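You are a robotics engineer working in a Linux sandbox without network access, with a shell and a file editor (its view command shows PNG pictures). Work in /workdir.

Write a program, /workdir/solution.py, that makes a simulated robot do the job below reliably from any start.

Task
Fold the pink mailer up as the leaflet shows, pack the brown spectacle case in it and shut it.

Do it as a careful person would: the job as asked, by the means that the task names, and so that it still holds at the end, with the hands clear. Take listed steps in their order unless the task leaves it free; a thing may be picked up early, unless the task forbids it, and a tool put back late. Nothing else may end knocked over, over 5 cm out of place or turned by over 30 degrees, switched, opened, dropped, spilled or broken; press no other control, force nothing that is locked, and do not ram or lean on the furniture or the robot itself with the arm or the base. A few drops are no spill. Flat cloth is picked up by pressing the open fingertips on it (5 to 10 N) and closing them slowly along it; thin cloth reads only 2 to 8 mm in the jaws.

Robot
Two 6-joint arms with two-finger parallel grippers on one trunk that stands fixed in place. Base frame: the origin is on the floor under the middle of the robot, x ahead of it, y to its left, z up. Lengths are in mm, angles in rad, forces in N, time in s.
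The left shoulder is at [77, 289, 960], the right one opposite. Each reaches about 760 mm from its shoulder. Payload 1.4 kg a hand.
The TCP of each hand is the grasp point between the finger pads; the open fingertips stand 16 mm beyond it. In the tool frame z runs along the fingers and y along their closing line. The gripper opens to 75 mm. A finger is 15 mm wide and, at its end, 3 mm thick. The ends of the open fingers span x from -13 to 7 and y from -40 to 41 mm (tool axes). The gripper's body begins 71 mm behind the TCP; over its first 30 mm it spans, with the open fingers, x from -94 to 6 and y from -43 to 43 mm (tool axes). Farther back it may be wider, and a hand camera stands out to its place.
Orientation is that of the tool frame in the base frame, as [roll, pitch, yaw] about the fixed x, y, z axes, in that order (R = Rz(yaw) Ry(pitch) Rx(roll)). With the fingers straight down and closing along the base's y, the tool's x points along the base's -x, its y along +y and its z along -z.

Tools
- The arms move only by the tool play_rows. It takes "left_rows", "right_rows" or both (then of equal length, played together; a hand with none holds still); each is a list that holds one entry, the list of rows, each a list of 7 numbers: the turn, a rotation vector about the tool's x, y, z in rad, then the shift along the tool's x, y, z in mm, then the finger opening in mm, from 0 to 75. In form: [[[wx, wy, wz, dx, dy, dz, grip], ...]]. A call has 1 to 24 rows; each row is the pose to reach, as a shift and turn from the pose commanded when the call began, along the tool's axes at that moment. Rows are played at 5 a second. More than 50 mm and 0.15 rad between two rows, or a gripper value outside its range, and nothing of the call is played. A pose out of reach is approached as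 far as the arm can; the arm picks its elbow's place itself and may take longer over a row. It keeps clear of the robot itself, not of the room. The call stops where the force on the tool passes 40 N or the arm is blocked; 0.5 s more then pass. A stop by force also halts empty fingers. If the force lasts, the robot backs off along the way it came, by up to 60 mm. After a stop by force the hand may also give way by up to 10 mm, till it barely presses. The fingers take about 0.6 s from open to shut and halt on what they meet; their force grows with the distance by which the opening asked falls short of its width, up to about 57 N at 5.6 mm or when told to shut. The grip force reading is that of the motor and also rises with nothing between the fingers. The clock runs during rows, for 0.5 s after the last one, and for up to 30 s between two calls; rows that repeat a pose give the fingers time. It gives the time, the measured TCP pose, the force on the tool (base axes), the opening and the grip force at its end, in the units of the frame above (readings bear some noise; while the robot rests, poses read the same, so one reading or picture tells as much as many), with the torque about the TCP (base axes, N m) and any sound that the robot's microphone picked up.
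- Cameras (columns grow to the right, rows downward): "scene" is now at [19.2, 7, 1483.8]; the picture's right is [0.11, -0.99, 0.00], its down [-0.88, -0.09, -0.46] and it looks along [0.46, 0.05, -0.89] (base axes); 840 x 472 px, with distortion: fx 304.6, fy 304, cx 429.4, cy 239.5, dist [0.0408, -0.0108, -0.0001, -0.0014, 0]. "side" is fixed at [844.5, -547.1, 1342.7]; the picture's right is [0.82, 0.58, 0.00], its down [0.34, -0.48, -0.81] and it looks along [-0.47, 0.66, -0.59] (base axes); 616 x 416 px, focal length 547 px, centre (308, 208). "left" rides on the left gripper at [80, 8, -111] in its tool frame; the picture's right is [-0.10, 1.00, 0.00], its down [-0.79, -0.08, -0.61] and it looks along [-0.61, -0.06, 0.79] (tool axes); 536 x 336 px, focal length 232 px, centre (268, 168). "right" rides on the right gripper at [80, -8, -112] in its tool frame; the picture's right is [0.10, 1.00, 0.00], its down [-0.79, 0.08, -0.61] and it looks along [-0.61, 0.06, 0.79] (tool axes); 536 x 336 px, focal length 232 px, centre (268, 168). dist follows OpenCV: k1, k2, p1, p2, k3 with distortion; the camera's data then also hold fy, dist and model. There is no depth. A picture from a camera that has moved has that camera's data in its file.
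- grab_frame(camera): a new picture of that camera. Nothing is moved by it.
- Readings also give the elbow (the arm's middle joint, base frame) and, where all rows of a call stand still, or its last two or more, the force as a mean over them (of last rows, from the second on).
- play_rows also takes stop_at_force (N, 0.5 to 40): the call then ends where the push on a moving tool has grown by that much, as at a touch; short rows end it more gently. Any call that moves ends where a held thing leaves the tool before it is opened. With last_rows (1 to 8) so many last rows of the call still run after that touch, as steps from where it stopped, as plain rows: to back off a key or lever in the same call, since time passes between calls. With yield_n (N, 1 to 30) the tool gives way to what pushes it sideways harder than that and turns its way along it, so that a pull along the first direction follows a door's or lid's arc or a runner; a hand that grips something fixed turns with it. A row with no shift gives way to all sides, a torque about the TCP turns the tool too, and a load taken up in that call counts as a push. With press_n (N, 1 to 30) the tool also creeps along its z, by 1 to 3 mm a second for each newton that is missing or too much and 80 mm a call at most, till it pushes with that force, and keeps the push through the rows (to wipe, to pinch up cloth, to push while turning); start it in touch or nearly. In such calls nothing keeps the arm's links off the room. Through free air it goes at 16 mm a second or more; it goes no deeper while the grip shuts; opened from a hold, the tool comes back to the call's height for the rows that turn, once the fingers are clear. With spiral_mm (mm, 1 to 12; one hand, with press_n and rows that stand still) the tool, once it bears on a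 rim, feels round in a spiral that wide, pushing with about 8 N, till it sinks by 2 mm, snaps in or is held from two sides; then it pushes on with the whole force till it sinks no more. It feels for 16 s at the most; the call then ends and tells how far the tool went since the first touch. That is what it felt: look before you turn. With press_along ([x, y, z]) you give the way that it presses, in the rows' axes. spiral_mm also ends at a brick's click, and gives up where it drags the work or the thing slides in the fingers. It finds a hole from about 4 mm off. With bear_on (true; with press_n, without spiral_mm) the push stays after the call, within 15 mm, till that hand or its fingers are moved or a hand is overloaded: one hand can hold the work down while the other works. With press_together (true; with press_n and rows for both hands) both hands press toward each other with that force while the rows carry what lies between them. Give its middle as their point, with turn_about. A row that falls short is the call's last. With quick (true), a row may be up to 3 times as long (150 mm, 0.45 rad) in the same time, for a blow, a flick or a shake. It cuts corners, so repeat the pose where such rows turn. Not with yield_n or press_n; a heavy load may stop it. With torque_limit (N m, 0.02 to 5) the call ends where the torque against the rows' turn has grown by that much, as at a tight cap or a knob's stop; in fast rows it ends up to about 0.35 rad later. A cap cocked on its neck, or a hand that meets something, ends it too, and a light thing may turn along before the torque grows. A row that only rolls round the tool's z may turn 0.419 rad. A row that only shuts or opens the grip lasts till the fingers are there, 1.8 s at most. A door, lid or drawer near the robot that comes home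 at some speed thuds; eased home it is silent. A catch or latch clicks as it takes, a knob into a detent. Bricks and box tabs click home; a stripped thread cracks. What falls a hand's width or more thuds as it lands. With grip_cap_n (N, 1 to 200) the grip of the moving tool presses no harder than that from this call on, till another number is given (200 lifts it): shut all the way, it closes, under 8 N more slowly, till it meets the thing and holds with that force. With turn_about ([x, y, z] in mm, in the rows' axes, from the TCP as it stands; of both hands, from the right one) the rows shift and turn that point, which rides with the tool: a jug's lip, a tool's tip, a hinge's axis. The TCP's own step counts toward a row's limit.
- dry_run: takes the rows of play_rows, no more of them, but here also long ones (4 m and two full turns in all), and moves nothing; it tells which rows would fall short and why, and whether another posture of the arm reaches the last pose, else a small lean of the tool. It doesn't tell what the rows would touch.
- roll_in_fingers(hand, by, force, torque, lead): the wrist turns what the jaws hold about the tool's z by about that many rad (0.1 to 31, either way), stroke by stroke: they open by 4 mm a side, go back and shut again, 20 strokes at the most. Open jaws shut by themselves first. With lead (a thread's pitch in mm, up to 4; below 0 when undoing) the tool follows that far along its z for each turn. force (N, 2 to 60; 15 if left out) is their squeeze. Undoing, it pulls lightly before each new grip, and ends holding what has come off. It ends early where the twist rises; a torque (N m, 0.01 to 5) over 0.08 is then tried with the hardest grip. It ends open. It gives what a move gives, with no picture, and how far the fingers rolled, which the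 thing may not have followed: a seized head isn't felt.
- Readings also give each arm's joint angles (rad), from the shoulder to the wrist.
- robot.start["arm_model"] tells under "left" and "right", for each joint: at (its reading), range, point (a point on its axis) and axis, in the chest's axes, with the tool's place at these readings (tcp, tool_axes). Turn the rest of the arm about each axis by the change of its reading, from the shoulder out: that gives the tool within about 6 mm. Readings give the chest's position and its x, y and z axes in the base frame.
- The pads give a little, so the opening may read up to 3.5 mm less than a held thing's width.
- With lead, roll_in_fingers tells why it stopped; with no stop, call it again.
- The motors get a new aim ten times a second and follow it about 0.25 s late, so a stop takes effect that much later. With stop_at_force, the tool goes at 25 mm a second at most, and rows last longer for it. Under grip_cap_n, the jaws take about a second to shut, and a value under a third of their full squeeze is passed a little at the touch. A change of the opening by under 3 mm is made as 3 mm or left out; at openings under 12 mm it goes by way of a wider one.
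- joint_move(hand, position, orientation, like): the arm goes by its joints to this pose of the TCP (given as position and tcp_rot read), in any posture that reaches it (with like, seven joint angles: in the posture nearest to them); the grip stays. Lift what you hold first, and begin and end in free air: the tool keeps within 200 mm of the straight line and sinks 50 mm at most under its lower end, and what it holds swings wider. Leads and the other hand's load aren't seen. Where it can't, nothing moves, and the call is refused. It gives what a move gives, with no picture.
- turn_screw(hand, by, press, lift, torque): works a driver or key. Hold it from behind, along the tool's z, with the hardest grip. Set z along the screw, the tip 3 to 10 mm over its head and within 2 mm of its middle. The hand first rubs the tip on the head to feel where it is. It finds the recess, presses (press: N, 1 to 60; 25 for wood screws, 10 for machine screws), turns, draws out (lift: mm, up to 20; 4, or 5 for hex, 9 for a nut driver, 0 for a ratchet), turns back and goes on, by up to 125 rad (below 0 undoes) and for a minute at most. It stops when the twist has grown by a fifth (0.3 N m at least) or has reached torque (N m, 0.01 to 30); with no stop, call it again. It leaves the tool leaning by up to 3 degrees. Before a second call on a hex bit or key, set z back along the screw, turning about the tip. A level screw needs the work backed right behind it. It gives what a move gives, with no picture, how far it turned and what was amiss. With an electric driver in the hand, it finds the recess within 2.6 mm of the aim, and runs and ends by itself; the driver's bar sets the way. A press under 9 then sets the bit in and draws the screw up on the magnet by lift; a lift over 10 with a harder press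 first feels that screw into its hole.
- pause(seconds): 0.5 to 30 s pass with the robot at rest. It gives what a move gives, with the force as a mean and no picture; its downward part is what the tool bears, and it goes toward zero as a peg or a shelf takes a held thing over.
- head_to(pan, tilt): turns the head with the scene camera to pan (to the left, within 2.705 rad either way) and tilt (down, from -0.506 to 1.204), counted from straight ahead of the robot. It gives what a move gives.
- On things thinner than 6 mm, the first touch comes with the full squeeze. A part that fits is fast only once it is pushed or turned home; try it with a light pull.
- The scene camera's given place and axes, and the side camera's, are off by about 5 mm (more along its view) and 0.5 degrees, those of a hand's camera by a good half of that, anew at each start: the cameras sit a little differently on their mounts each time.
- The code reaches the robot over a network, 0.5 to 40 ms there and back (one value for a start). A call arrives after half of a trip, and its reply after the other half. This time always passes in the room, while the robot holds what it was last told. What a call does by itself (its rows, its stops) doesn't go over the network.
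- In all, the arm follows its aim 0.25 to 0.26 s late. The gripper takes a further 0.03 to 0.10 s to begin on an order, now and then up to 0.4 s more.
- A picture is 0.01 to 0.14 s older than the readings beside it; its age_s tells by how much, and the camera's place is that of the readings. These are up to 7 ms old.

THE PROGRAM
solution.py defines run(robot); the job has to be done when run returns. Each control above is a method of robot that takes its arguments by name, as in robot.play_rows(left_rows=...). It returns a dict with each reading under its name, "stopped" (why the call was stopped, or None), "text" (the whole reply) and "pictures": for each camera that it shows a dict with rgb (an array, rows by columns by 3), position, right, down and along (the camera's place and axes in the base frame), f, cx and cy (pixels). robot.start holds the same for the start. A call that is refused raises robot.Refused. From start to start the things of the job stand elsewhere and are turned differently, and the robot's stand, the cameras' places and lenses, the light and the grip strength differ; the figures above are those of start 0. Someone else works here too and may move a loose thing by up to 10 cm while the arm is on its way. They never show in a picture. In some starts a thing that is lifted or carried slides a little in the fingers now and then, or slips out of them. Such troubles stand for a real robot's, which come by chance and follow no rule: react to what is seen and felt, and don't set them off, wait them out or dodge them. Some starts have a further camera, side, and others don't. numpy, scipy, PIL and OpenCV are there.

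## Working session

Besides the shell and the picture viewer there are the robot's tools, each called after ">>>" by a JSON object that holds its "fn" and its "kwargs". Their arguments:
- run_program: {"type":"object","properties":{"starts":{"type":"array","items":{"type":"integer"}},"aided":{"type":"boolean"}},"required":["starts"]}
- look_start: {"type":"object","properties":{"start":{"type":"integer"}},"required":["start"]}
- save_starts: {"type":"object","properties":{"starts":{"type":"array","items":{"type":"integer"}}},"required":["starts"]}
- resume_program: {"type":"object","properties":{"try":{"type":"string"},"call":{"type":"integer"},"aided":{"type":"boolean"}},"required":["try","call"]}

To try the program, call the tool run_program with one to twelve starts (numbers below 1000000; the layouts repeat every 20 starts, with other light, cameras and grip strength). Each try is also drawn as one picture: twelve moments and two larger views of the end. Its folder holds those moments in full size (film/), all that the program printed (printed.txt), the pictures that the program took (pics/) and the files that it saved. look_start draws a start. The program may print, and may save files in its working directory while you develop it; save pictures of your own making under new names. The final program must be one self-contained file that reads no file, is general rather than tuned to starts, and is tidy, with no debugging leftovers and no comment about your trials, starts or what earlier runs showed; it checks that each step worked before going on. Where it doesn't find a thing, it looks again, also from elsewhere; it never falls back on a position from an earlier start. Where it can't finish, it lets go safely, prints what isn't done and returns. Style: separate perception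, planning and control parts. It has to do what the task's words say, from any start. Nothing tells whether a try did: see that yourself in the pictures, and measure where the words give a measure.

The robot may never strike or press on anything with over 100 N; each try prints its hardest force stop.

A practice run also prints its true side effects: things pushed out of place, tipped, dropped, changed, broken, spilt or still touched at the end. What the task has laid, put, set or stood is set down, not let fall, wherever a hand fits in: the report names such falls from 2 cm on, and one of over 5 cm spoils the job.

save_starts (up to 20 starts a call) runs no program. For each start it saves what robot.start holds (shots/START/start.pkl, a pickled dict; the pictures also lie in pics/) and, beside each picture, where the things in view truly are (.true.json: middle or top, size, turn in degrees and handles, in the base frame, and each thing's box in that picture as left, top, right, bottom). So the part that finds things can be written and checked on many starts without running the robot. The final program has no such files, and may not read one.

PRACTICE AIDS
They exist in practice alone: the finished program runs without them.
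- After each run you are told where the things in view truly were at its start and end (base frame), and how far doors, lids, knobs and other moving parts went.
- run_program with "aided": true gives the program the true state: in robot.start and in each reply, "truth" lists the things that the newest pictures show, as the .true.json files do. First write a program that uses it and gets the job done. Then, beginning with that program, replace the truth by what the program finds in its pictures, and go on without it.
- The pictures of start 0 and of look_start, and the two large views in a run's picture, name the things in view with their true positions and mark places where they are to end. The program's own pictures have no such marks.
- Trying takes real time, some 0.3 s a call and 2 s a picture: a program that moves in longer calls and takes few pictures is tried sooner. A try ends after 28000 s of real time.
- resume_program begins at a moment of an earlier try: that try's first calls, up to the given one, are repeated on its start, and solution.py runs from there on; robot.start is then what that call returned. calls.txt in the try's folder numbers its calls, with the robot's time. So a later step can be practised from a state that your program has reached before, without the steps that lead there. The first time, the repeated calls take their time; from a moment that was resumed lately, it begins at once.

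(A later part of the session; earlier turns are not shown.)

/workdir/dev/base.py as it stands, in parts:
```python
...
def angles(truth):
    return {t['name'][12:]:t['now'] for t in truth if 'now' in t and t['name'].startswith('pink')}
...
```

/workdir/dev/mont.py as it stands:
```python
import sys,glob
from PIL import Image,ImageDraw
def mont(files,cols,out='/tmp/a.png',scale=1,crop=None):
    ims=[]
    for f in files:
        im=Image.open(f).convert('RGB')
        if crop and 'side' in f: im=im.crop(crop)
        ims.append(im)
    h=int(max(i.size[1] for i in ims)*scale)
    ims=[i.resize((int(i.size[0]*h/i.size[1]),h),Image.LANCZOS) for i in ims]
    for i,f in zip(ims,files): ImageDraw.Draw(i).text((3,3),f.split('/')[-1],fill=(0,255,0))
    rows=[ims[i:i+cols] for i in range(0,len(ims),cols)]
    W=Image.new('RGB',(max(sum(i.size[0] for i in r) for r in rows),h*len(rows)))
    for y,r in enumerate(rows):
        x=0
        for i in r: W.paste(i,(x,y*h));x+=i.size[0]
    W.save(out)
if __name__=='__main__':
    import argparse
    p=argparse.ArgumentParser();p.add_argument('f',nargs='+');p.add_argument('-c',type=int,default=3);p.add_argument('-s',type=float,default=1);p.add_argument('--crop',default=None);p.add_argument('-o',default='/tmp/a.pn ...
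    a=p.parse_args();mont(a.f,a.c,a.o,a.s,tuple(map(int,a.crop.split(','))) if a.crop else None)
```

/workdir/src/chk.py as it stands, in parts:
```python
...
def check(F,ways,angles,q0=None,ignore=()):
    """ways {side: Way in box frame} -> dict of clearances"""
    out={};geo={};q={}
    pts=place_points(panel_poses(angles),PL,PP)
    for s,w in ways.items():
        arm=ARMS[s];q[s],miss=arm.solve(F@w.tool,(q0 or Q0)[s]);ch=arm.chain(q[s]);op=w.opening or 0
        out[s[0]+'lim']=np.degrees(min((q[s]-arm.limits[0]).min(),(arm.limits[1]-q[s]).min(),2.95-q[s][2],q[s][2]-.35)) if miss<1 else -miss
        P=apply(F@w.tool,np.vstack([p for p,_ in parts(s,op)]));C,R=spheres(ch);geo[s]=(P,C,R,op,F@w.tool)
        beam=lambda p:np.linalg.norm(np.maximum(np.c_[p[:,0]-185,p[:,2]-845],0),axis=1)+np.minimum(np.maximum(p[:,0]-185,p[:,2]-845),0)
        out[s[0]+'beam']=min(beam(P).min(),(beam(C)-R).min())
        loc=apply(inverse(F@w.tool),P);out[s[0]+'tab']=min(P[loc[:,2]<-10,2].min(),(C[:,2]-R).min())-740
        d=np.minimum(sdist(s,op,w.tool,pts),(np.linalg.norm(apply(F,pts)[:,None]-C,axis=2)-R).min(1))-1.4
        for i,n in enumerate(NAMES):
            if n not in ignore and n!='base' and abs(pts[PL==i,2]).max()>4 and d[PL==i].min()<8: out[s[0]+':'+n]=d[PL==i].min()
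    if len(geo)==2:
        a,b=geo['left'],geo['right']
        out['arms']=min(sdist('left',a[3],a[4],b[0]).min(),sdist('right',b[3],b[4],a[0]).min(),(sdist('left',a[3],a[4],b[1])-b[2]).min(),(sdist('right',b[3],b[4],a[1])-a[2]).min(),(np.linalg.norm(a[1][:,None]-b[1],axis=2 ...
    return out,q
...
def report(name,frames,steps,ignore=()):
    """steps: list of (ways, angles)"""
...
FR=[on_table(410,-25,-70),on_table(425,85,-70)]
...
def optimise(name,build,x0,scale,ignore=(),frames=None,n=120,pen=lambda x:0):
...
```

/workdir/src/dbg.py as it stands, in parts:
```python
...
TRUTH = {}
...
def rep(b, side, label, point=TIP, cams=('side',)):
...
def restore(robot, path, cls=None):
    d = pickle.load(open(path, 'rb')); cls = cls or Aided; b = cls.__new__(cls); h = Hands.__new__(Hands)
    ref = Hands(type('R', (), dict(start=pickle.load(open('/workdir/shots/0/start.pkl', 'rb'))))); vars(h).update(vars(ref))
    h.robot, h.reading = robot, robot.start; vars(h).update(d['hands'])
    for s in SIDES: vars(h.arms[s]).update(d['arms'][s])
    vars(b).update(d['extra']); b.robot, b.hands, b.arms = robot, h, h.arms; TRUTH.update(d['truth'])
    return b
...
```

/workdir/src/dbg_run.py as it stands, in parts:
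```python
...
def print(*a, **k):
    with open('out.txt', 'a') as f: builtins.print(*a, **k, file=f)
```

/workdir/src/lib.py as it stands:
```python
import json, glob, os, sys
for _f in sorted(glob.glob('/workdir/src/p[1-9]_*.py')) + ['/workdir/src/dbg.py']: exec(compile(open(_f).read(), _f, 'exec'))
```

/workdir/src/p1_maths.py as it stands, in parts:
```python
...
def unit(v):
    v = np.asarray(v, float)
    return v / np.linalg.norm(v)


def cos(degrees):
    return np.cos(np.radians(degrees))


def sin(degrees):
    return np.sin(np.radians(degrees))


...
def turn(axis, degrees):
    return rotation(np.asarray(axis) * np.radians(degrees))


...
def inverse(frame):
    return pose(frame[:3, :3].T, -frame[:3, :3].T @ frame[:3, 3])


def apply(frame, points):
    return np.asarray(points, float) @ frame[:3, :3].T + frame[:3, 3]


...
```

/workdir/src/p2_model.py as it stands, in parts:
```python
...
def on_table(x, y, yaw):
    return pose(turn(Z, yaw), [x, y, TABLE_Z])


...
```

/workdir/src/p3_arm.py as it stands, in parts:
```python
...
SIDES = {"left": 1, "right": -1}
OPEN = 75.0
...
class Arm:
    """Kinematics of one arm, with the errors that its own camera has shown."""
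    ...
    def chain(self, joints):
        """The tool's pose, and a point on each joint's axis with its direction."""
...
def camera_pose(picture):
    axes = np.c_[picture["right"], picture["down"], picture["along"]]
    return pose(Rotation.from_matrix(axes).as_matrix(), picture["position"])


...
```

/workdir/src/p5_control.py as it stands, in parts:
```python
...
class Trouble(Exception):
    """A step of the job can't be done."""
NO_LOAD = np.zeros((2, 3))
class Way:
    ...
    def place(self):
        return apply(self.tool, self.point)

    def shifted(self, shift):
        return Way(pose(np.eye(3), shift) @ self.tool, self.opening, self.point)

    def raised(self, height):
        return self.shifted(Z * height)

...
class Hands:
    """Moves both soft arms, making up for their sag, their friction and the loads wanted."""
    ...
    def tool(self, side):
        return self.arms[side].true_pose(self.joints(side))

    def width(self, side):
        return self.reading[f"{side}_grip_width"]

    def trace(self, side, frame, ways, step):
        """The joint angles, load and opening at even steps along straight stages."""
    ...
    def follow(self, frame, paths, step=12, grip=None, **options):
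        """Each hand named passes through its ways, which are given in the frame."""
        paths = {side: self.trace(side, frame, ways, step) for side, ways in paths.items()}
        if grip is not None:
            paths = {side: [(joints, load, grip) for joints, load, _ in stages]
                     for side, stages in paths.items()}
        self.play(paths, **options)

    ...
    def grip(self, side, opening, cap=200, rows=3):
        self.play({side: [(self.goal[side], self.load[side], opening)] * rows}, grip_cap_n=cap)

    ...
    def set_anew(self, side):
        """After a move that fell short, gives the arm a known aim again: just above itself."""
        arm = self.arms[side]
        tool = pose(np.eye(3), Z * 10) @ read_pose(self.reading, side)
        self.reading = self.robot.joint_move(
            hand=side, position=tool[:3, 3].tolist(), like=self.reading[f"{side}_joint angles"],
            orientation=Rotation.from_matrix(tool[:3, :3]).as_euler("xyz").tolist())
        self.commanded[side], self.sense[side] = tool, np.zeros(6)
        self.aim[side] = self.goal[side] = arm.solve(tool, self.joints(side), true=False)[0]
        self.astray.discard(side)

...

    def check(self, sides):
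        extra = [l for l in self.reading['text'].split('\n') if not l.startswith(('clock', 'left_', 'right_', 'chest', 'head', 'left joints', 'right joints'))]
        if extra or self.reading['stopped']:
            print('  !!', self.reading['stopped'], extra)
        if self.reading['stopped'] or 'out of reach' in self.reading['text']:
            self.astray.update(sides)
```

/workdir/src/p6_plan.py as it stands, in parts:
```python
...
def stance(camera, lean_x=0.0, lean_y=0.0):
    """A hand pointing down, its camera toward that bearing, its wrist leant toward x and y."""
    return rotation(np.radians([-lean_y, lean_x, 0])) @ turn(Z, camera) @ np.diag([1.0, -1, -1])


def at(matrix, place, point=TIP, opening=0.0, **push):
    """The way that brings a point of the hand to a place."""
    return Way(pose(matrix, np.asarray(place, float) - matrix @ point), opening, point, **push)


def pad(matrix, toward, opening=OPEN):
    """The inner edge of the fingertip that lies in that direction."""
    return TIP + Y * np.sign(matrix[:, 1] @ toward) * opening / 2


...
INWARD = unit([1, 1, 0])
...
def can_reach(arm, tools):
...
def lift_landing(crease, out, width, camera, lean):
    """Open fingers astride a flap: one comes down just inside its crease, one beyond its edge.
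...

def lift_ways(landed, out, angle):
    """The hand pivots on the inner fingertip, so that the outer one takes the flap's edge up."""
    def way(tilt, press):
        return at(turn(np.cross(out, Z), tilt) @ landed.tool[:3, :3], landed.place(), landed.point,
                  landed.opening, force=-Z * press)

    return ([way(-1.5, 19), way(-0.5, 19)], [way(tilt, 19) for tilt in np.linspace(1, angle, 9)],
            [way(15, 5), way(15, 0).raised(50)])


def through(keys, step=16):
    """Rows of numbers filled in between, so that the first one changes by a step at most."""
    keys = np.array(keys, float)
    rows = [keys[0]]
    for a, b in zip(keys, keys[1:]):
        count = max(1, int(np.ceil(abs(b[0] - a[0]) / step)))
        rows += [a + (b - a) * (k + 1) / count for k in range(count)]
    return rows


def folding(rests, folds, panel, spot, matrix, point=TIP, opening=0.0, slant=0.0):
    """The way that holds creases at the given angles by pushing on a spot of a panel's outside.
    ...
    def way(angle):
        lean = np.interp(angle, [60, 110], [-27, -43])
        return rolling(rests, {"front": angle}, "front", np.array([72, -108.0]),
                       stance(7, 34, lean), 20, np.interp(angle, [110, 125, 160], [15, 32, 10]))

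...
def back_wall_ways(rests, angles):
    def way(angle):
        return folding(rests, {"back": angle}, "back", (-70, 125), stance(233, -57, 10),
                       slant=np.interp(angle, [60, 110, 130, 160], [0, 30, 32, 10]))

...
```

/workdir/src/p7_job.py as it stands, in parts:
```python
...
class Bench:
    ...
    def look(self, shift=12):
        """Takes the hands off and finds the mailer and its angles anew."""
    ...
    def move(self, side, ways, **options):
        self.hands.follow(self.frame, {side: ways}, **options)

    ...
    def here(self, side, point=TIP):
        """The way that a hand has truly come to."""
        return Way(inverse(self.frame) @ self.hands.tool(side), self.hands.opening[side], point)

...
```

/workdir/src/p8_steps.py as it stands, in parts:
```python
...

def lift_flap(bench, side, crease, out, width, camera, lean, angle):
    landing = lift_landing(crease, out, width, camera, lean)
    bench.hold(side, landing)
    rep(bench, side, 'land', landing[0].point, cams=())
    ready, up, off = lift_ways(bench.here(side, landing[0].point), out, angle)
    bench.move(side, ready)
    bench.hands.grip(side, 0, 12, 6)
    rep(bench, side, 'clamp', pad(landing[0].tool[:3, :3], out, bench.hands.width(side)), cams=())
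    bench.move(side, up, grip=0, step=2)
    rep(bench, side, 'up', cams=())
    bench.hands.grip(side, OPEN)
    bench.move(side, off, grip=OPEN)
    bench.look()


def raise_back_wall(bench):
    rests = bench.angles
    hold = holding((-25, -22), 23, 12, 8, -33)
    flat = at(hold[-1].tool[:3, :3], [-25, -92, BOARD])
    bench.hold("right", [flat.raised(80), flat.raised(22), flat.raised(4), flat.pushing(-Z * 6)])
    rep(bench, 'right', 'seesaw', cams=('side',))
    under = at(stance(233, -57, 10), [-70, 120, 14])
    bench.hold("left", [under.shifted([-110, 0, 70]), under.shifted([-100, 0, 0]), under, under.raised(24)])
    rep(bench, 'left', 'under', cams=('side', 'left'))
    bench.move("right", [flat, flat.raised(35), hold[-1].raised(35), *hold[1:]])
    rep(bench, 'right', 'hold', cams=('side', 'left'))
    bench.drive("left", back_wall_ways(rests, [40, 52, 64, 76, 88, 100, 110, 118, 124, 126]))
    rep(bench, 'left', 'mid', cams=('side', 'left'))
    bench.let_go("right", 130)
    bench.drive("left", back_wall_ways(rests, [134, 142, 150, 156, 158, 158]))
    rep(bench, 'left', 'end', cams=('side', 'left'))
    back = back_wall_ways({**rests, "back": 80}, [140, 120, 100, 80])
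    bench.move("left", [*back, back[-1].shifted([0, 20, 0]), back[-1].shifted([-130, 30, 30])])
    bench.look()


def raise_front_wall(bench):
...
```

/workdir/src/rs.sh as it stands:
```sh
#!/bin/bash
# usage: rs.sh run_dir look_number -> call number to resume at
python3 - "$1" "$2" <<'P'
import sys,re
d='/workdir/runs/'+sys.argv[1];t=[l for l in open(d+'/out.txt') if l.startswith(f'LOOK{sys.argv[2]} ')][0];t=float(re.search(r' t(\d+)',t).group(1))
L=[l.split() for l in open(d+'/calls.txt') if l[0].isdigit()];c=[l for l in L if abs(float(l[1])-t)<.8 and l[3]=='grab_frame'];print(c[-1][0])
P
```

View /tmp/a.png

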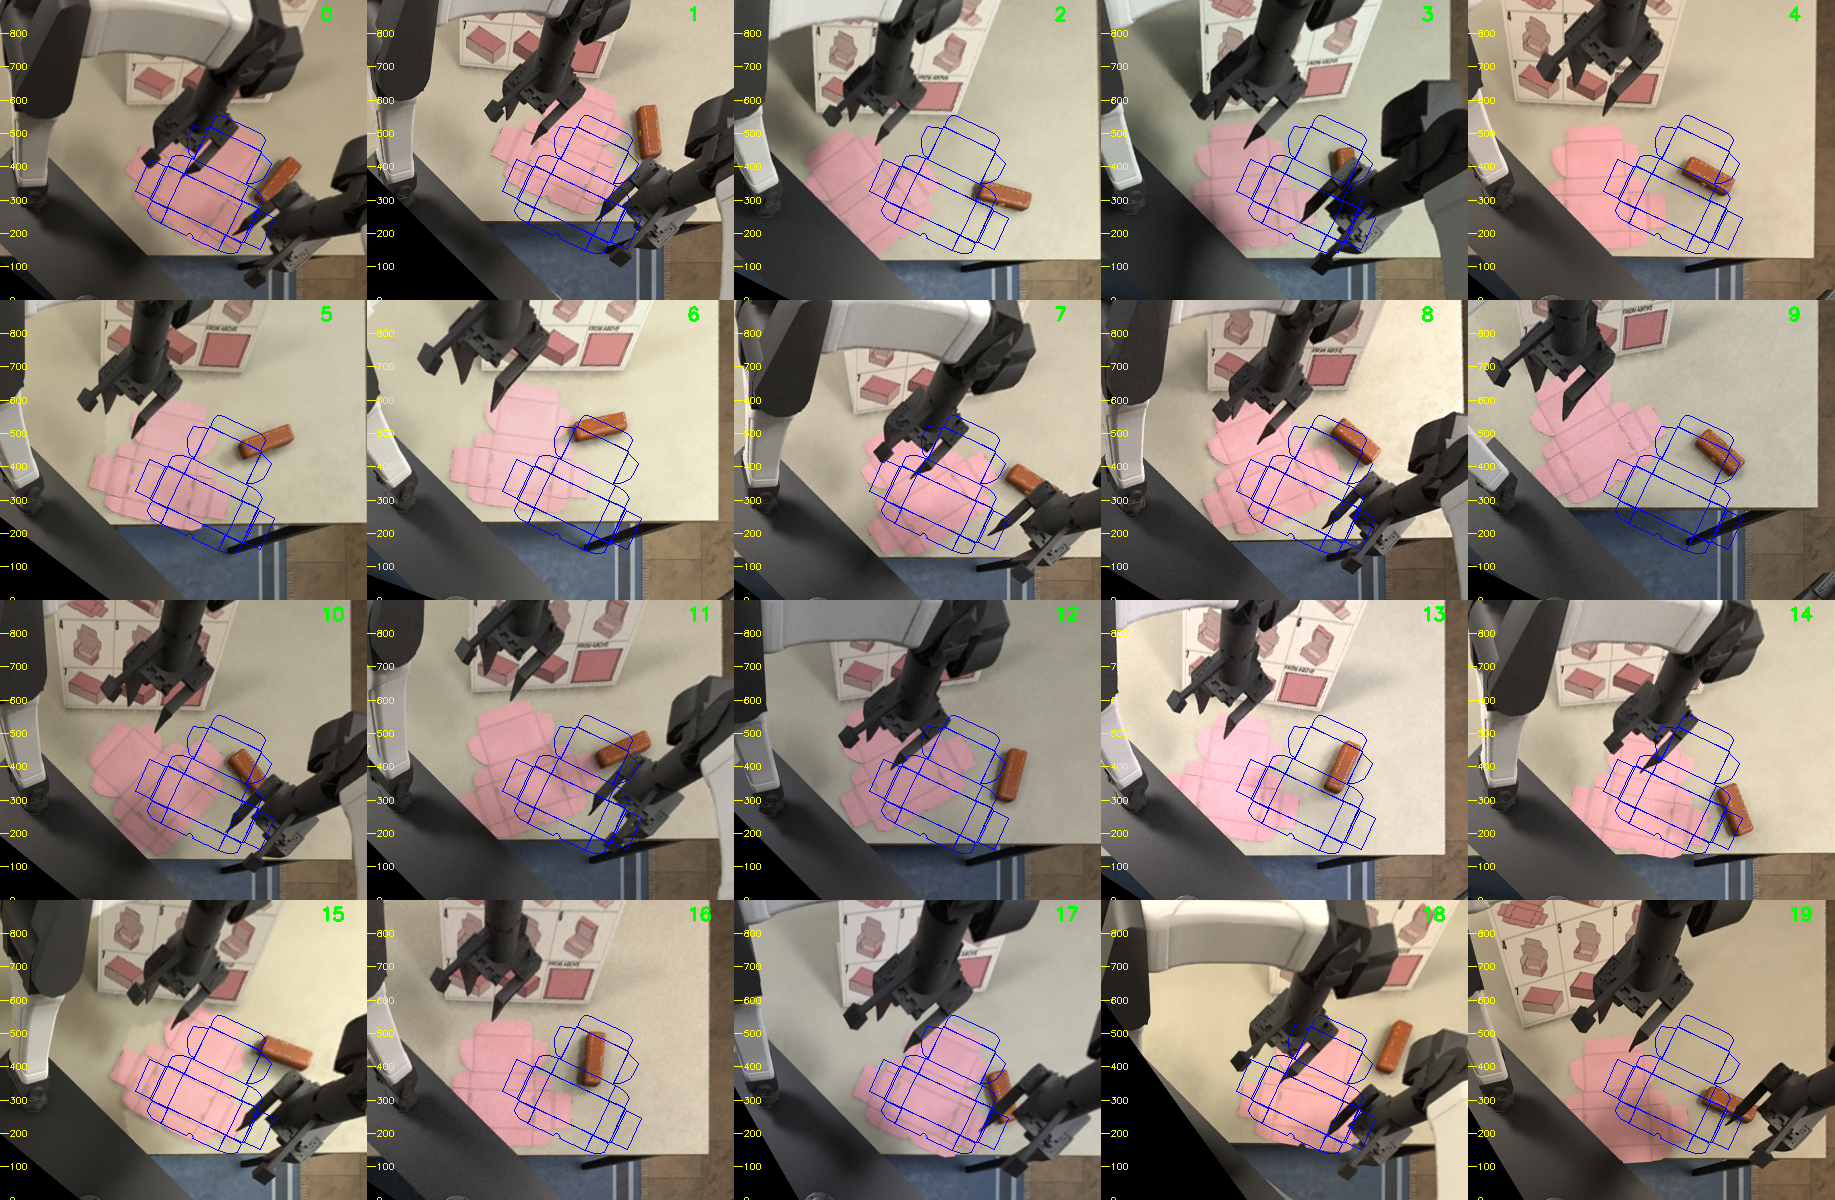

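```bash
cd /workdir/src; cat > /tmp/lf2.py <<'E'
exec(open('/workdir/src/lib.py').read())
st=pickle.load(open('/workdir/shots/0/start.pkl','rb'));p=st['pictures']['side'];C=camera_pose(p)
def ray(u,v): return C[:3,:3]@[(u-p['cx'])/p['f'],(v-p['cy'])/p['f'],1]
def ont(u,v,z=742): r=ray(u,v);return C[:3,3]+r*(z-C[2,3])/r[2]
a,b=ont(403,213),ont(515,320);print(a,b,a@INWARD,b@INWARD)
n=unit(b-a);r=ray(503,37);t=C[:3,3]+r*((a-C[:3,3])@n)/(r@n);print(t,t@INWARD)
for s in SIDES:
    A=Arm(st,s);T,P,_=A.chain(A.home);print(apply(inverse(T),P[3:]).round(0),np.linalg.norm(np.diff(P,axis=0),axis=1).round(0),A.limits.round(2))
E
python3 /tmp/lf2.py; cd /workdir; python3 dev/mont.py shots/{2,7,10,19}/pics/000_s*.png -c 2 -s 1; ls shots/{2,7,10,19}/pics/
```

```text
[518.88487609 214.9343845  742.        ] [773.36543224  74.5971258  742.        ] 518.888575330694 599.6000749825768
[ 594.02597941  351.19149783 1046.05498878] 668.3696878546336
[[ -44.    0. -240.]
 [ -77.  -22. -166.]
 [ -44.   -0. -131.]] [ 46. 264. 252.  84.  53.] [[-2.53 -1.49  0.08 -1.49  0.08 -2.01]
 [ 2.97  2.01  3.    1.49  3.06  2.01]]
[[ -44.    0. -240.]
 [ -79.   19. -166.]
 [ -44.   -0. -131.]] [ 46. 264. 252.  84.  53.] [[-2.53 -1.49  0.08 -1.49  0.08 -2.01]
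 [ 2.97  2.01  3.    1.49  3.06  2.01]]
shots/10/pics/:
000_left.json
000_left.png
000_left.true.json
000_right.json
000_right.png
000_right.true.json
000_scene.json
000_scene.png
000_scene.true.json
000_side.json
000_side.png
000_side.true.json

shots/19/pics/:
000_left.json
000_left.png
000_left.true.json
000_right.json
000_right.png
000_right.true.json
000_scene.json
000_scene.png
000_scene.true.json
000_side.json
000_side.png
000_side.true.json

shots/2/pics/:
000_left.json
000_left.png
000_left.true.json
000_right.json
000_right.png
000_right.true.json
000_scene.json
000_scene.png
000_scene.true.json
000_side.json
000_side.png
000_side.true.json

shots/7/pics/:
000_left.json
000_left.png
000_left.true.json
000_right.json
000_right.png
000_right.true.json
000_scene.json
000_scene.png
000_scene.true.json
000_side.json
000_side.png
000_side.true.json
```

View /tmp/a.png

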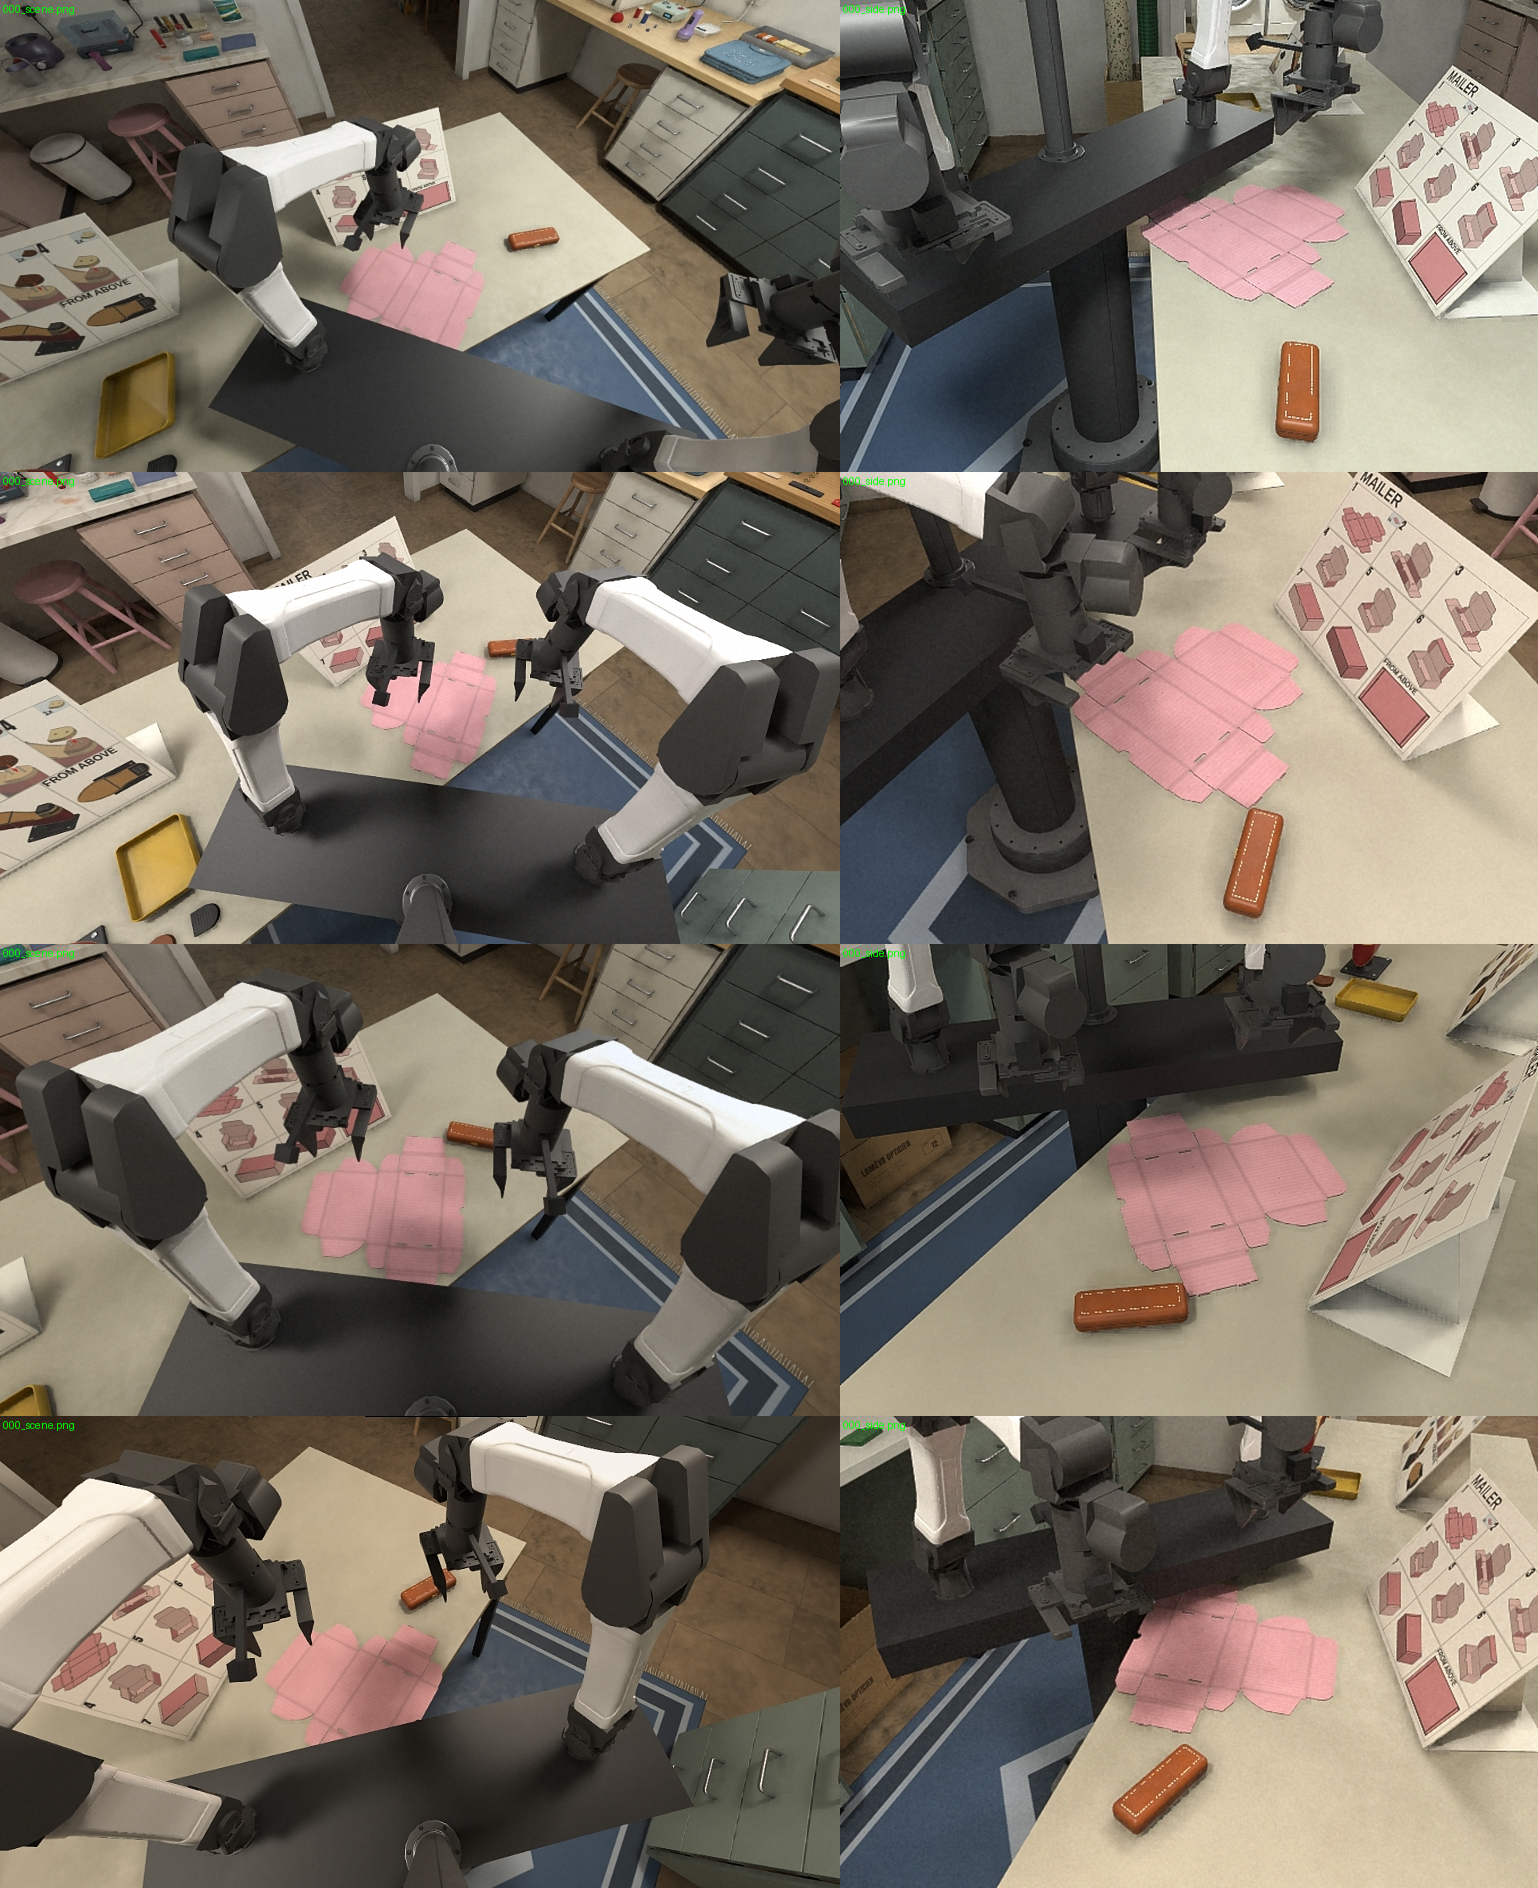

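```bash
cd /workdir/src; python3 - <<'E'
s=open('chk.py').read()
s=s.replace("        loc=apply(inverse(F@w.tool),P);","""        leaf=lambda p:np.maximum((545+max(F[1,3]+20,0)*.75+.42*(p[:,2]-740)-p@INWARD)*.92,p[:,2]-1060)
        out[s[0]+'leaf']=min(leaf(P).min(),(leaf(C)-R).min())
        loc=apply(inverse(F@w.tool),P);""")
open('chk.py','w').write(s)
E
cat > /tmp/d5.py <<'E'
exec(open('/workdir/src/chk.py').read())
FR[:]=[on_table(418,-25,-68),on_table(425,90,-72)]
def back(x,s):
    camH,hlx,hly,hx,cam,lx,ly1,ly2,lx2=x
    me,other=('left','right')[::-s]
    hold=at(stance(camH,hlx,hly),[s*np.clip(hx*s,20,60),-20,2.8]);st=[]
    for a,r,l,ly,px in((12,70,lx,ly1,135),(20,70,lx,ly1,72),(45,70,lx,ly1,72),(75,70,(lx+lx2)/2,(ly1+ly2)/2,72),(120,70,lx2,ly2,72),(152,70,lx2,ly2,72)):
        w={me:at(stance(cam,l,ly),[s*px,56.5+r*cos(a)+6*sin(a),r*sin(a)-6*cos(a)])}
        if a<125:w[other]=hold
        st.append((w,{'front':20,'back':a+(18 if a<50 else 0),'lid':4,'left inner':18,'right inner':18}))
    return st
if sys.argv[1]=='l':
    for x0 in([12,8,-33,-25,270,-55,-10,0,-55],[12,8,-33,-25,240,-50,-5,0,-55],[12,8,-33,-25,310,-50,-20,0,-55]): optimise('backL',lambda x:back(x,-1),x0,[20,8,8,15,15,8,8,8,8],('l:back',),n=140)
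else:
    for x0 in([200,-10,-33,25,290,55,-20,-10,55],[200,-10,-33,25,250,55,-20,-10,55]): optimise('backR',lambda x:back(x,1),x0,[20,8,8,15,15,8,8,8,8],('r:back',),n=200)
E
(python3 /tmp/d5.py l & python3 /tmp/d5.py r; wait)
```

```text
== backL [11, -1, -37, -34, 285, -66, -20, 3, -60] -36
  (418,-25,-68) llim=25@0 lleaf=-14@0 ltab=-8@0 l:left inner=1@0 rbeam=14@0 rtab=15@0 r:front=6@0 r:left front ear=7@0 arms=15@4 l:lid=-4@3 l:left back ear=6@1 l:left wing=-10@3 l:back=6@5
  (425,90,-72) llim=22@0 lleaf=-27@0 ltab=-8@0 l:left inner=1@0 rtab=15@0 r:front=6@0 r:left front ear=7@0 arms=15@4 l:lid=-4@3 l:left back ear=6@1 l:left wing=-10@3 l:back=6@5
== backL [-25, 17, -47, -33, 254, -43, 9, 23, -38] -49
  (418,-25,-68) lleaf=-19@0 ltab=24@0 rtab=5@0 r:front=-2@0 l:lid=-9@1 l:tuck=-5@1 l:left wing=-18@1 r:lid=-1@4 r:tuck=-0@4 r:left wing=7@4
  (425,90,-72) lleaf=-31@0 ltab=24@0 rtab=5@0 r:front=-2@0 l:lid=-9@1 l:tuck=-5@1 l:left wing=-18@1 r:lid=-1@4 r:tuck=-0@4 r:left wing=7@4
== backL [5, 9, -35, -38, 293, -55, -8, 13, -54] -38
  (418,-25,-68) lleaf=-14@0 ltab=-10@0 rtab=22@0 l:lid=-2@3 l:left back ear=5@5 l:left wing=-12@1 l:back=4@5 l:left inner=3@5
  (425,90,-72) lleaf=-27@0 ltab=-10@0 rtab=22@0 l:lid=-2@3 l:left back ear=5@5 l:left wing=-12@1 l:back=4@5 l:left inner=3@5
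== backR [186, -14, -28, 13, 284, 61, -10, -15, 61] -62
  (418,-25,-68) rlim=-74@0 rtab=-3@0 arms=14@4 r:lid=-6@3 r:right inner=-1@1 r:right wing=-15@2 l:lid=-6@4 l:tuck=-2@4 l:right wing=-5@4
  (425,90,-72) rlim=-40@0 rtab=-3@0 arms=14@4 r:lid=-6@3 r:right inner=-1@1 r:right wing=-15@2 l:lid=-6@4 l:tuck=-4@4 l:right wing=-5@4
== backR [161, -10, -39, 9, 181, -13, -45, -2, 35] -33
  (418,-25,-68) rtab=21@0 r:right back ear=-4@0 r:right wing=-7@1 ltab=16@0 l:front=5@0 arms=-4@1 r:back=-6@1 r:lid=-7@2 r:tuck=0@3
  (425,90,-72) rlim=12@3 rtab=21@0 r:right back ear=-4@0 r:right wing=-7@1 ltab=16@0 l:front=5@0 arms=-2@1 r:back=-6@1 r:lid=-7@2 r:tuck=0@3
```

```bash
cd /workdir/src; sed -i 's/max(F\[1,3\]+20,0)\*.75/max(F[1,3]+20,0)*1.05/' chk.py; python3 - <<'E'
s=open('/tmp/d5.py').read()
s=s[:s.index("if sys.argv[1]")]+'''
for x in ([12,8,-33,-25,285,-48,-8,5,-52],[12,8,-33,-25,260,-48,-8,5,-52],[12,8,-33,-25,240,-45,-8,5,-52],[12,8,-33,-25,260,-52,-15,0,-52],[12,8,-33,-25,310,-48,-12,5,-52]):
    report(str(x),FR,back(x,-1),('l:back',))
'''
exec(s)
E
```

```text
== [12, 8, -33, -25, 285, -48, -8, 5, -52]
  (418,-25,-68) lleaf=-10@0 ltab=15@0 rtab=22@0 arms=21@4 l:lid=-3@3 l:left wing=-16@2 l:back=7@5
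  (425,90,-72) lleaf=8@0 ltab=15@0 rtab=22@0 arms=23@4 l:lid=-3@3 l:left wing=-16@2 l:back=7@5
== [12, 8, -33, -25, 260, -48, -8, 5, -52]
  (418,-25,-68) lleaf=-3@0 ltab=20@0 rtab=22@0 arms=22@4 l:lid=-5@3 l:tuck=3@1 l:left wing=-18@3
  (425,90,-72) lleaf=18@0 ltab=20@0 rtab=22@0 arms=22@4 l:lid=-5@3 l:tuck=3@1 l:left wing=-18@3
== [12, 8, -33, -25, 240, -45, -8, 5, -52]
  (418,-25,-68) lleaf=20@0 ltab=17@0 l:left wing=-18@2 rtab=22@0 l:lid=-12@1 l:tuck=-4@2 l:left inner=7@1
  (425,90,-72) ltab=17@0 l:left wing=-18@2 rtab=22@0 l:lid=-12@1 l:tuck=-4@2 l:left inner=7@1
== [12, 8, -33, -25, 260, -52, -15, 0, -52]
  (418,-25,-68) lleaf=3@0 ltab=11@0 rtab=22@0 arms=21@4 l:lid=-7@3 l:left wing=-18@2 l:back=8@3
  (425,90,-72) lleaf=23@0 ltab=11@0 rtab=22@0 arms=21@4 l:lid=-7@3 l:left wing=-18@2 l:back=8@3
== [12, 8, -33, -25, 310, -48, -12, 5, -52]
  (418,-25,-68) llim=23@5 lleaf=1@0 ltab=-9@0 rtab=22@0 l:lid=-5@3 l:left back ear=2@5 l:left wing=-14@2 l:back=4@5 l:left inner=-6@5
  (425,90,-72) lleaf=21@0 ltab=-9@0 rtab=22@0 l:lid=-5@3 l:left back ear=2@5 l:left wing=-14@2 l:back=4@5 l:left inner=-6@5
```

```bash
cd /workdir/src; python3 - <<'E'
import re
s=open('p5_control.py').read()
a=s.index("    def check(self, sides):")
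s=s[:a]+'''    def check(self, sides):
        """Gives up the move if it was stopped or fell short."""
        self.on_reply()
        if self.reading["stopped"] or "out of reach" in self.reading["text"]:
            self.astray.update(sides)
            raise Trouble(self.reading["stopped"] or "a hand fell short of its place")

    def on_reply(self): pass
'''
s=s.replace('''        paths = {side: self.trace(side, frame, ways, step) for side, ways in paths.items()}
''','''        for side in self.astray & set(paths):
            self.set_anew(side)
        paths = {side: self.trace(side, frame, ways, step) for side, ways in paths.items()}
''')
s=s.replace('''        self.commanded[side], self.sense[side] = tool, np.zeros(6)
''','''        self.commanded[side], self.sense[side], self.load[side] = tool, np.zeros(6), NO_LOAD
''')
open('p5_control.py','w').write(s)
s=open('dbg.py').read()
s+='''
def _on_reply(h):
    extra = [l for l in h.reading['text'].split('\\n') if not l.startswith(('clock', 'left_', 'right_', 'chest', 'head', 'left joints', 'right joints', 'stops so far'))]
    if extra: print('  !!', f"t{h.reading['clock']:.0f}", extra)
Hands.on_reply = _on_reply
'''
open('dbg.py','w').write(s)
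s=open('p6_plan.py').read()
a=s.index("def lift_ways");b=s.index("def through")
s=s[:a]+'''def lift_way(landed, out, tilt, press=21):
    """The hand pivots on the inner fingertip, so that the outer one takes the flap's edge up."""
    return at(turn(np.cross(out, Z), tilt) @ landed.tool[:3, :3], landed.place(), landed.point,
              landed.opening, force=-Z * press)


'''+s[b:]
s=s.replace('''        return folding(rests, {"back": angle}, "back", (-70, 125), stance(233, -57, 10),
''','''        matrix = stance(250, *(np.interp(angle, [45, 110], lean) for lean in ([-48, -52], [-10, 5])))
        return folding(rests, {"back": angle}, "back", (-70, 125), matrix,
''')
open('p6_plan.py','w').write(s)
s=open('p8_steps.py').read()
a=s.index("def lift_flap");b=s.index("def raise_back_wall")
s=s[:a]+'''def lift_flap(bench, side, crease, out, width, camera, lean, angle):
    landing = lift_landing(crease, out, width, camera, lean)
    bench.hold(side, landing)
    landed = bench.here(side, landing[0].point)
    bench.move(side, [lift_way(landed, out, tilt) for tilt in (-1.5, -0.5)])
    bench.hands.grip(side, 0, 13, 6)
    rep(bench, side, 'clamp', pad(landing[0].tool[:3, :3], out, bench.hands.width(side)), cams=())
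    for tilt in (0.5, 1.5, 2.5, 4, 6, 9, 13, 18, *np.arange(24, angle + 1, 6)):
        bench.move(side, [lift_way(landed, out, tilt)], grip=0, step=2)
        if bench.hands.width(side) < width * cos(tilt) - 15:
            break
        if tilt in (6, 18): rep(bench, side, 'up', cams=())
    rep(bench, side, 'up', cams=())
    bench.hands.grip(side, OPEN)
    bench.move(side, [lift_way(landed, out, 15, 5), lift_way(landed, out, 15, 0).raised(50)], grip=OPEN)
    bench.look()


'''+s[b:]
s=s.replace("under = at(stance(233, -57, 10), [-70, 120, 14])","under = at(stance(250, -48, -10), [-72, 120, 12])")
s=s.replace("[under.shifted([-110, 0, 70]), under.shifted([-100, 0, 0]), under, under.raised(24)]","[under.shifted([-90, -40, 90]), under.shifted([-72, 0, 30]), under.shifted([-65, 0, 0]), under, under.raised(24)]")
open('p8_steps.py','w').write(s)
E
cat > x_b.py <<'E'
def run(robot):
    b = restore(robot, '/workdir/runs/023_start0/s01.pkl')
    try:
        for k in range(3):
            if b.angles.get('front', 0) < 15: lift_flap(b, 'left', (-40, -56.5), -Y, 51.5, 180, 20, 42)
        if b.angles.get('front', 0) < 15: return
        lift_flap(b, 'left', (-149.5, 0), -X, 57, 270, 12, 48)
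        lift_flap(b, 'right', (149.5, 0), X, 57, 270, 15, 48)
        TRUTH['verbose'] = 1
        raise_back_wall(b)
        if b.angles.get('back', 0) > 60: raise_front_wall(b)
    except Trouble as e: print('TROUBLE', e)
E
./mk x_b.py; ./rs.sh 023_start0 1
```

```text
77
```

>>> {"fn": "resume_program", "kwargs": {"try": "023_start0", "call": 77, "aided": true}}

```text
start 0: the program ran to its end; ended at 264 s after 83 calls; force stops 0; side effects: sale mailer left roll is still touched; sale mailer left inner is still touched; picture: runs/025_start0/film.png
truly, at the start (base frame, mm): pink mailer middle [401.0, 27.0, 741.0], turned -80.0 degrees; brown spectacle case middle [606.0, -123.0, 756.0], turned -175.0 degrees; pink mailer inside top [405.0, 28.0, 743.0], turned -80.0 degrees; pink mailer left front ear middle [301.0, 131.0, 741.0], turned to -0.0 degrees (shut 90.0, open 0.0); pink mailer left outer wall middle [380.0, 149.0, 741.0], turned to -0.0 degrees (shut 90.0, open 0.0); pink mailer front wall middle [321.0, 13.0, 741.0], turned to 0.0 degrees (shut 90.0, open 0.0); pink mailer left wall top middle [375.0, 178.0, 741.0], turned to 0.0 degrees (shut 90.0, open 0.0); pink mailer left inner wall middle [370.0, 206.0, 741.0], turned to 0.0 degrees (shut 90.0, open 0.0); pink mailer right front ear middle [342.0, -105.0, 741.0], turned to -0.0 degrees (shut 90.0, open 0.0); pink mailer left back ear middle [460.0, 159.0, 741.0], turned to 0.0 degrees (shut 90.0, open 0.0); pink mailer right wall top middle [428.0, -123.0, 741.0], turned to 0.0 degrees (shut 90.0, open 0.0); pink mailer right outer wall middle [423.0, -95.0, 741.0], turned to -0.0 degrees (shut 90.0, open 0.0); pink mailer back wall middle [482.0, 41.0, 741.0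], turned to -0.0 degrees (shut 90.0, open 0.0); pink mailer right inner wall middle [433.0, -151.0, 741.0], turned to 0.0 degrees (shut 90.0, open 0.0); pink mailer left lid wing middle [544.0, 159.0, 741.0], turned to 0.0 degrees (shut 90.0, open 0.0); pink mailer right back ear middle [501.0, -77.0, 741.0], turned to 0.0 degrees (shut 90.0, open 0.0)
truly, at the end (base frame, mm): pink mailer middle [403.0, -21.0, 742.0], turned -72.0 degrees; brown spectacle case middle [620.0, -301.0, 756.0], turned 173.0 degrees; pink mailer inside top [407.0, -20.0, 743.0], turned -72.0 degrees; pink mailer left inner wall middle [350.0, 144.0, 760.0], turned to 41.3 degrees (shut 90.0, open 0.0); pink mailer left wall top middle [356.0, 124.0, 742.0], turned to 4.6 degrees (shut 90.0, open 0.0); pink mailer left outer wall middle [365.0, 97.0, 741.0], turned to -0.1 degrees (shut 90.0, open 0.0); pink mailer left front ear middle [291.0, 68.0, 750.0], turned to 0.0 degrees (shut 90.0, open 0.0); pink mailer left back ear middle [443.0, 117.0, 742.0], turned to 0.0 degrees (shut 90.0, open 0.0); pink mailer left lid wing middle [527.0, 129.0, 742.0], turned to 0.0 degrees (shut 90.0, open 0.0); pink mailer front wall middle [326.0, -46.0, 750.0], turned to 20.7 degrees (shut 90.0, open 0.0); pink mailer back wall middle [481.0, 4.0, 742.0], turned to 0.0 degrees (shut 90.0, open 0.0); pink mailer lid middle [557.0, 28.0, 742.0], turned to -0.0 degrees (shut 90.0, open 0.0); pink mailer right outer wall middle [441.0, -139.0, 742.0], turned to 0.0 degrees (shut 90.0, open 0.0); pink mailer right front ear middle [364.0, -159.0, 750.0], turned to 0.0 degrees (shut 90.0, open 0.0); pink mailer tuck flap middle [631.0, 52.0, 742.0], turned to 0.0 degrees (shut 90.0, open 0.0); pink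 mailer right back ear middle [516.0, -110.0, 742.0], turned to 0.0 degrees (shut 90.0, open 0.0)
truly, parts that move: pink mailer left front ear turns from 90 (shut) to 0 (open) degrees: -0 at the start, -0 to -0 on the way, 0 at the end; pink mailer left outer wall turns from 90 (shut) to 0 (open) degrees: -0 at the start, -0.1 to 0.2 on the way, -0.1 at the end; pink mailer front wall turns from 90 (shut) to 0 (open) degrees: 0 at the start, 0 to 49.4 on the way, 20.7 at the end; pink mailer left wall top turns from 90 (shut) to 0 (open) degrees: 0 at the start, 0 to 13.9 on the way, 4.6 at the end; pink mailer left inner wall turns from 90 (shut) to 0 (open) degrees: 0 at the start, 0 to 41.3 on the way, 41.3 at the end; pink mailer right front ear turns from 90 (shut) to 0 (open) degrees: -0 at the start, -0 to -0 on the way, 0 at the end; pink mailer left back ear turns from 90 (shut) to 0 (open) degrees: 0 at the start, 0 to 0.1 on the way, 0 at the end; pink mailer right wall top turns from 90 (shut) to 0 (open) degrees: 0 at the start, -0.1 to 0 on the way, -0.1 at the end
```

```bash
cd /workdir; cat runs/025_start0/out.txt; tail -22 runs/025_start0/calls.txt | cut -c1-200
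```

```text
clamp   l t129 tip [ -46. -113.   -1.] err [-3. -1. -1.] rot 1 f [-0.  1. 20.] w64/10N box [ 0. -0. -0.] 
up      l t136 tip [-46. -78.   3.] err [-2.  2. -2.] rot 1 f [-1. -1. 20.] w64/9N box [ 0. -0. -0.] front=7
up      l t141 tip [-45. -76.  10.] err [-1.  3. -4.] rot 2 f [-0.  0. 20.] w62/9N box [ 0. -0. -0.] front=21
up      l t143 tip [-44. -61.   7.] err [ -1.  15. -13.] rot 3 f [-1.  1. 17.] w23/0N box [ 0. -1. -3.] front=4
LOOK2 t150 at 420,-11,-71 moved [ 0. -1. -5.] vs [-0.  0. -2.] 0.95 front=4
clamp   l t166 tip [ -45. -114.   -1.] err [-2. -2. -1.] rot 2 f [-0.  2. 22.] w66/8N box [ 0.  0. -1.] front=4
up      l t173 tip [-46. -78.   3.] err [-3.  1. -3.] rot 1 f [ 1. -0. 22.] w65/12N box [ 0.  0. -1.] front=10
up      l t177 tip [-46. -76.   9.] err [-3.  2. -4.] rot 2 f [-0. -2. 21.] w63/11N box [ 0.  0. -1.] front=22
up      l t183 tip [-46. -56.   3.] err [ -3.  17. -21.] rot 4 f [-1.  3. 13.] w1/0N box [ 0. -0. -6.] front=9
LOOK3 t190 at 414,-13,-70 moved [ 0. -0. -6.] vs [-0.  1. -1.] 0.94 front=9
clamp   l t206 tip [ -46. -113.   -1.] err [-2. -1. -1.] rot 1 f [ 1.  0. 20.] w63/12N box [ 0. -1. -1.] front=9
up      l t212 tip [-46. -79.   3.] err [-2.  1. -2.] rot 1 f [-0. -1. 21.] w63/10N box [ 0. -1. -1.] front=15
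up      l t217 tip [-45. -77.  10.] err [-2.  2. -4.] rot 1 f [-0. -0. 21.] w60/9N box [ 0. -1. -1.] front=30
up      l t223 tip [-45. -74.  17.] err [ -1.  -2. -10.] rot 2 f [ 0. -2. 19.] w47/8N box [ 0. -1.  1.] front=49
LOOK4 t229 at 415,-12,-71 moved [-0. -1.  1.] vs [-0.  1. -1.] 0.94 front=21
clamp   l t246 tip [-216.   -6.   -2.] err [-5. -2. -1.] rot 2 f [-1.  1. 21.] w67/12N box [ 0. -4.  1.] front=21
up      l t253 tip [-179.   -5.    2.] err [-1. -2. -3.] rot 1 f [-1. -0. 20.] w67/10N box [ 0. -4.  1.] LI=3 LT=3 front=21
up      l t258 tip [-176.   -4.    9.] err [ 1. -0. -3.] rot 1 f [-2.  0. 20.] w65/8N box [ 0. -4.  1.] LI=11 LT=11 front=21
TROUBLE the left hand can't reach its place
139 226.7 s play_rows
140 229.4 s play_rows
141 229.4 s grab_frame
142 229.5 s grab_frame
143 229.6 s grab_frame
144 232.1 s play_rows
145 235.9 s play_rows
146 238.6 s play_rows
147 239.9 s play_rows
148 246.4 s play_rows
149 247.8 s play_rows
150 249.2 s play_rows
151 250.5 s play_rows
152 251.8 s play_rows
153 253.2 s play_rows
154 254.5 s play_rows
155 256.4 s play_rows
156 257.8 s play_rows
157 259.6 s play_rows
158 261.7 s play_rows
159 263.0 s play_rows
160 264.4 s play_rows
```

```bash
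cd /workdir/src; python3 - <<'E'
s=open('p8_steps.py').read()
s=s.replace('''        bench.move(side, [lift_way(landed, out, tilt)], grip=0, step=2)
        if bench.hands.width(side) < width * cos(tilt) - 15:
            break
        if tilt in (6, 18): rep(bench, side, 'up', cams=())
''','''        way = lift_way(landed, out, tilt)
        if bench.hands.width(side) < 35 or not can_reach(bench.arms[side], [bench.frame @ way.tool]):
            break
        bench.move(side, [way], grip=0, step=2)
''')
open('p8_steps.py','w').write(s)
E
cat > x_b.py <<'E'
def run(robot):
    b = restore(robot, '/workdir/runs/025_start0/s04.pkl')
    try:
        lift_flap(b, 'left', (-149.5, 0), -X, 57, 270, 15, 48)
        lift_flap(b, 'right', (149.5, 0), X, 57, 270, 15, 48)
        TRUTH['verbose'] = 1
        raise_back_wall(b)
        if b.angles.get('back', 0) > 60: raise_front_wall(b)
    except Trouble as e: print('TROUBLE', e)
E
./mk x_b.py; ./rs.sh 025_start0 4
```

```text
143
```

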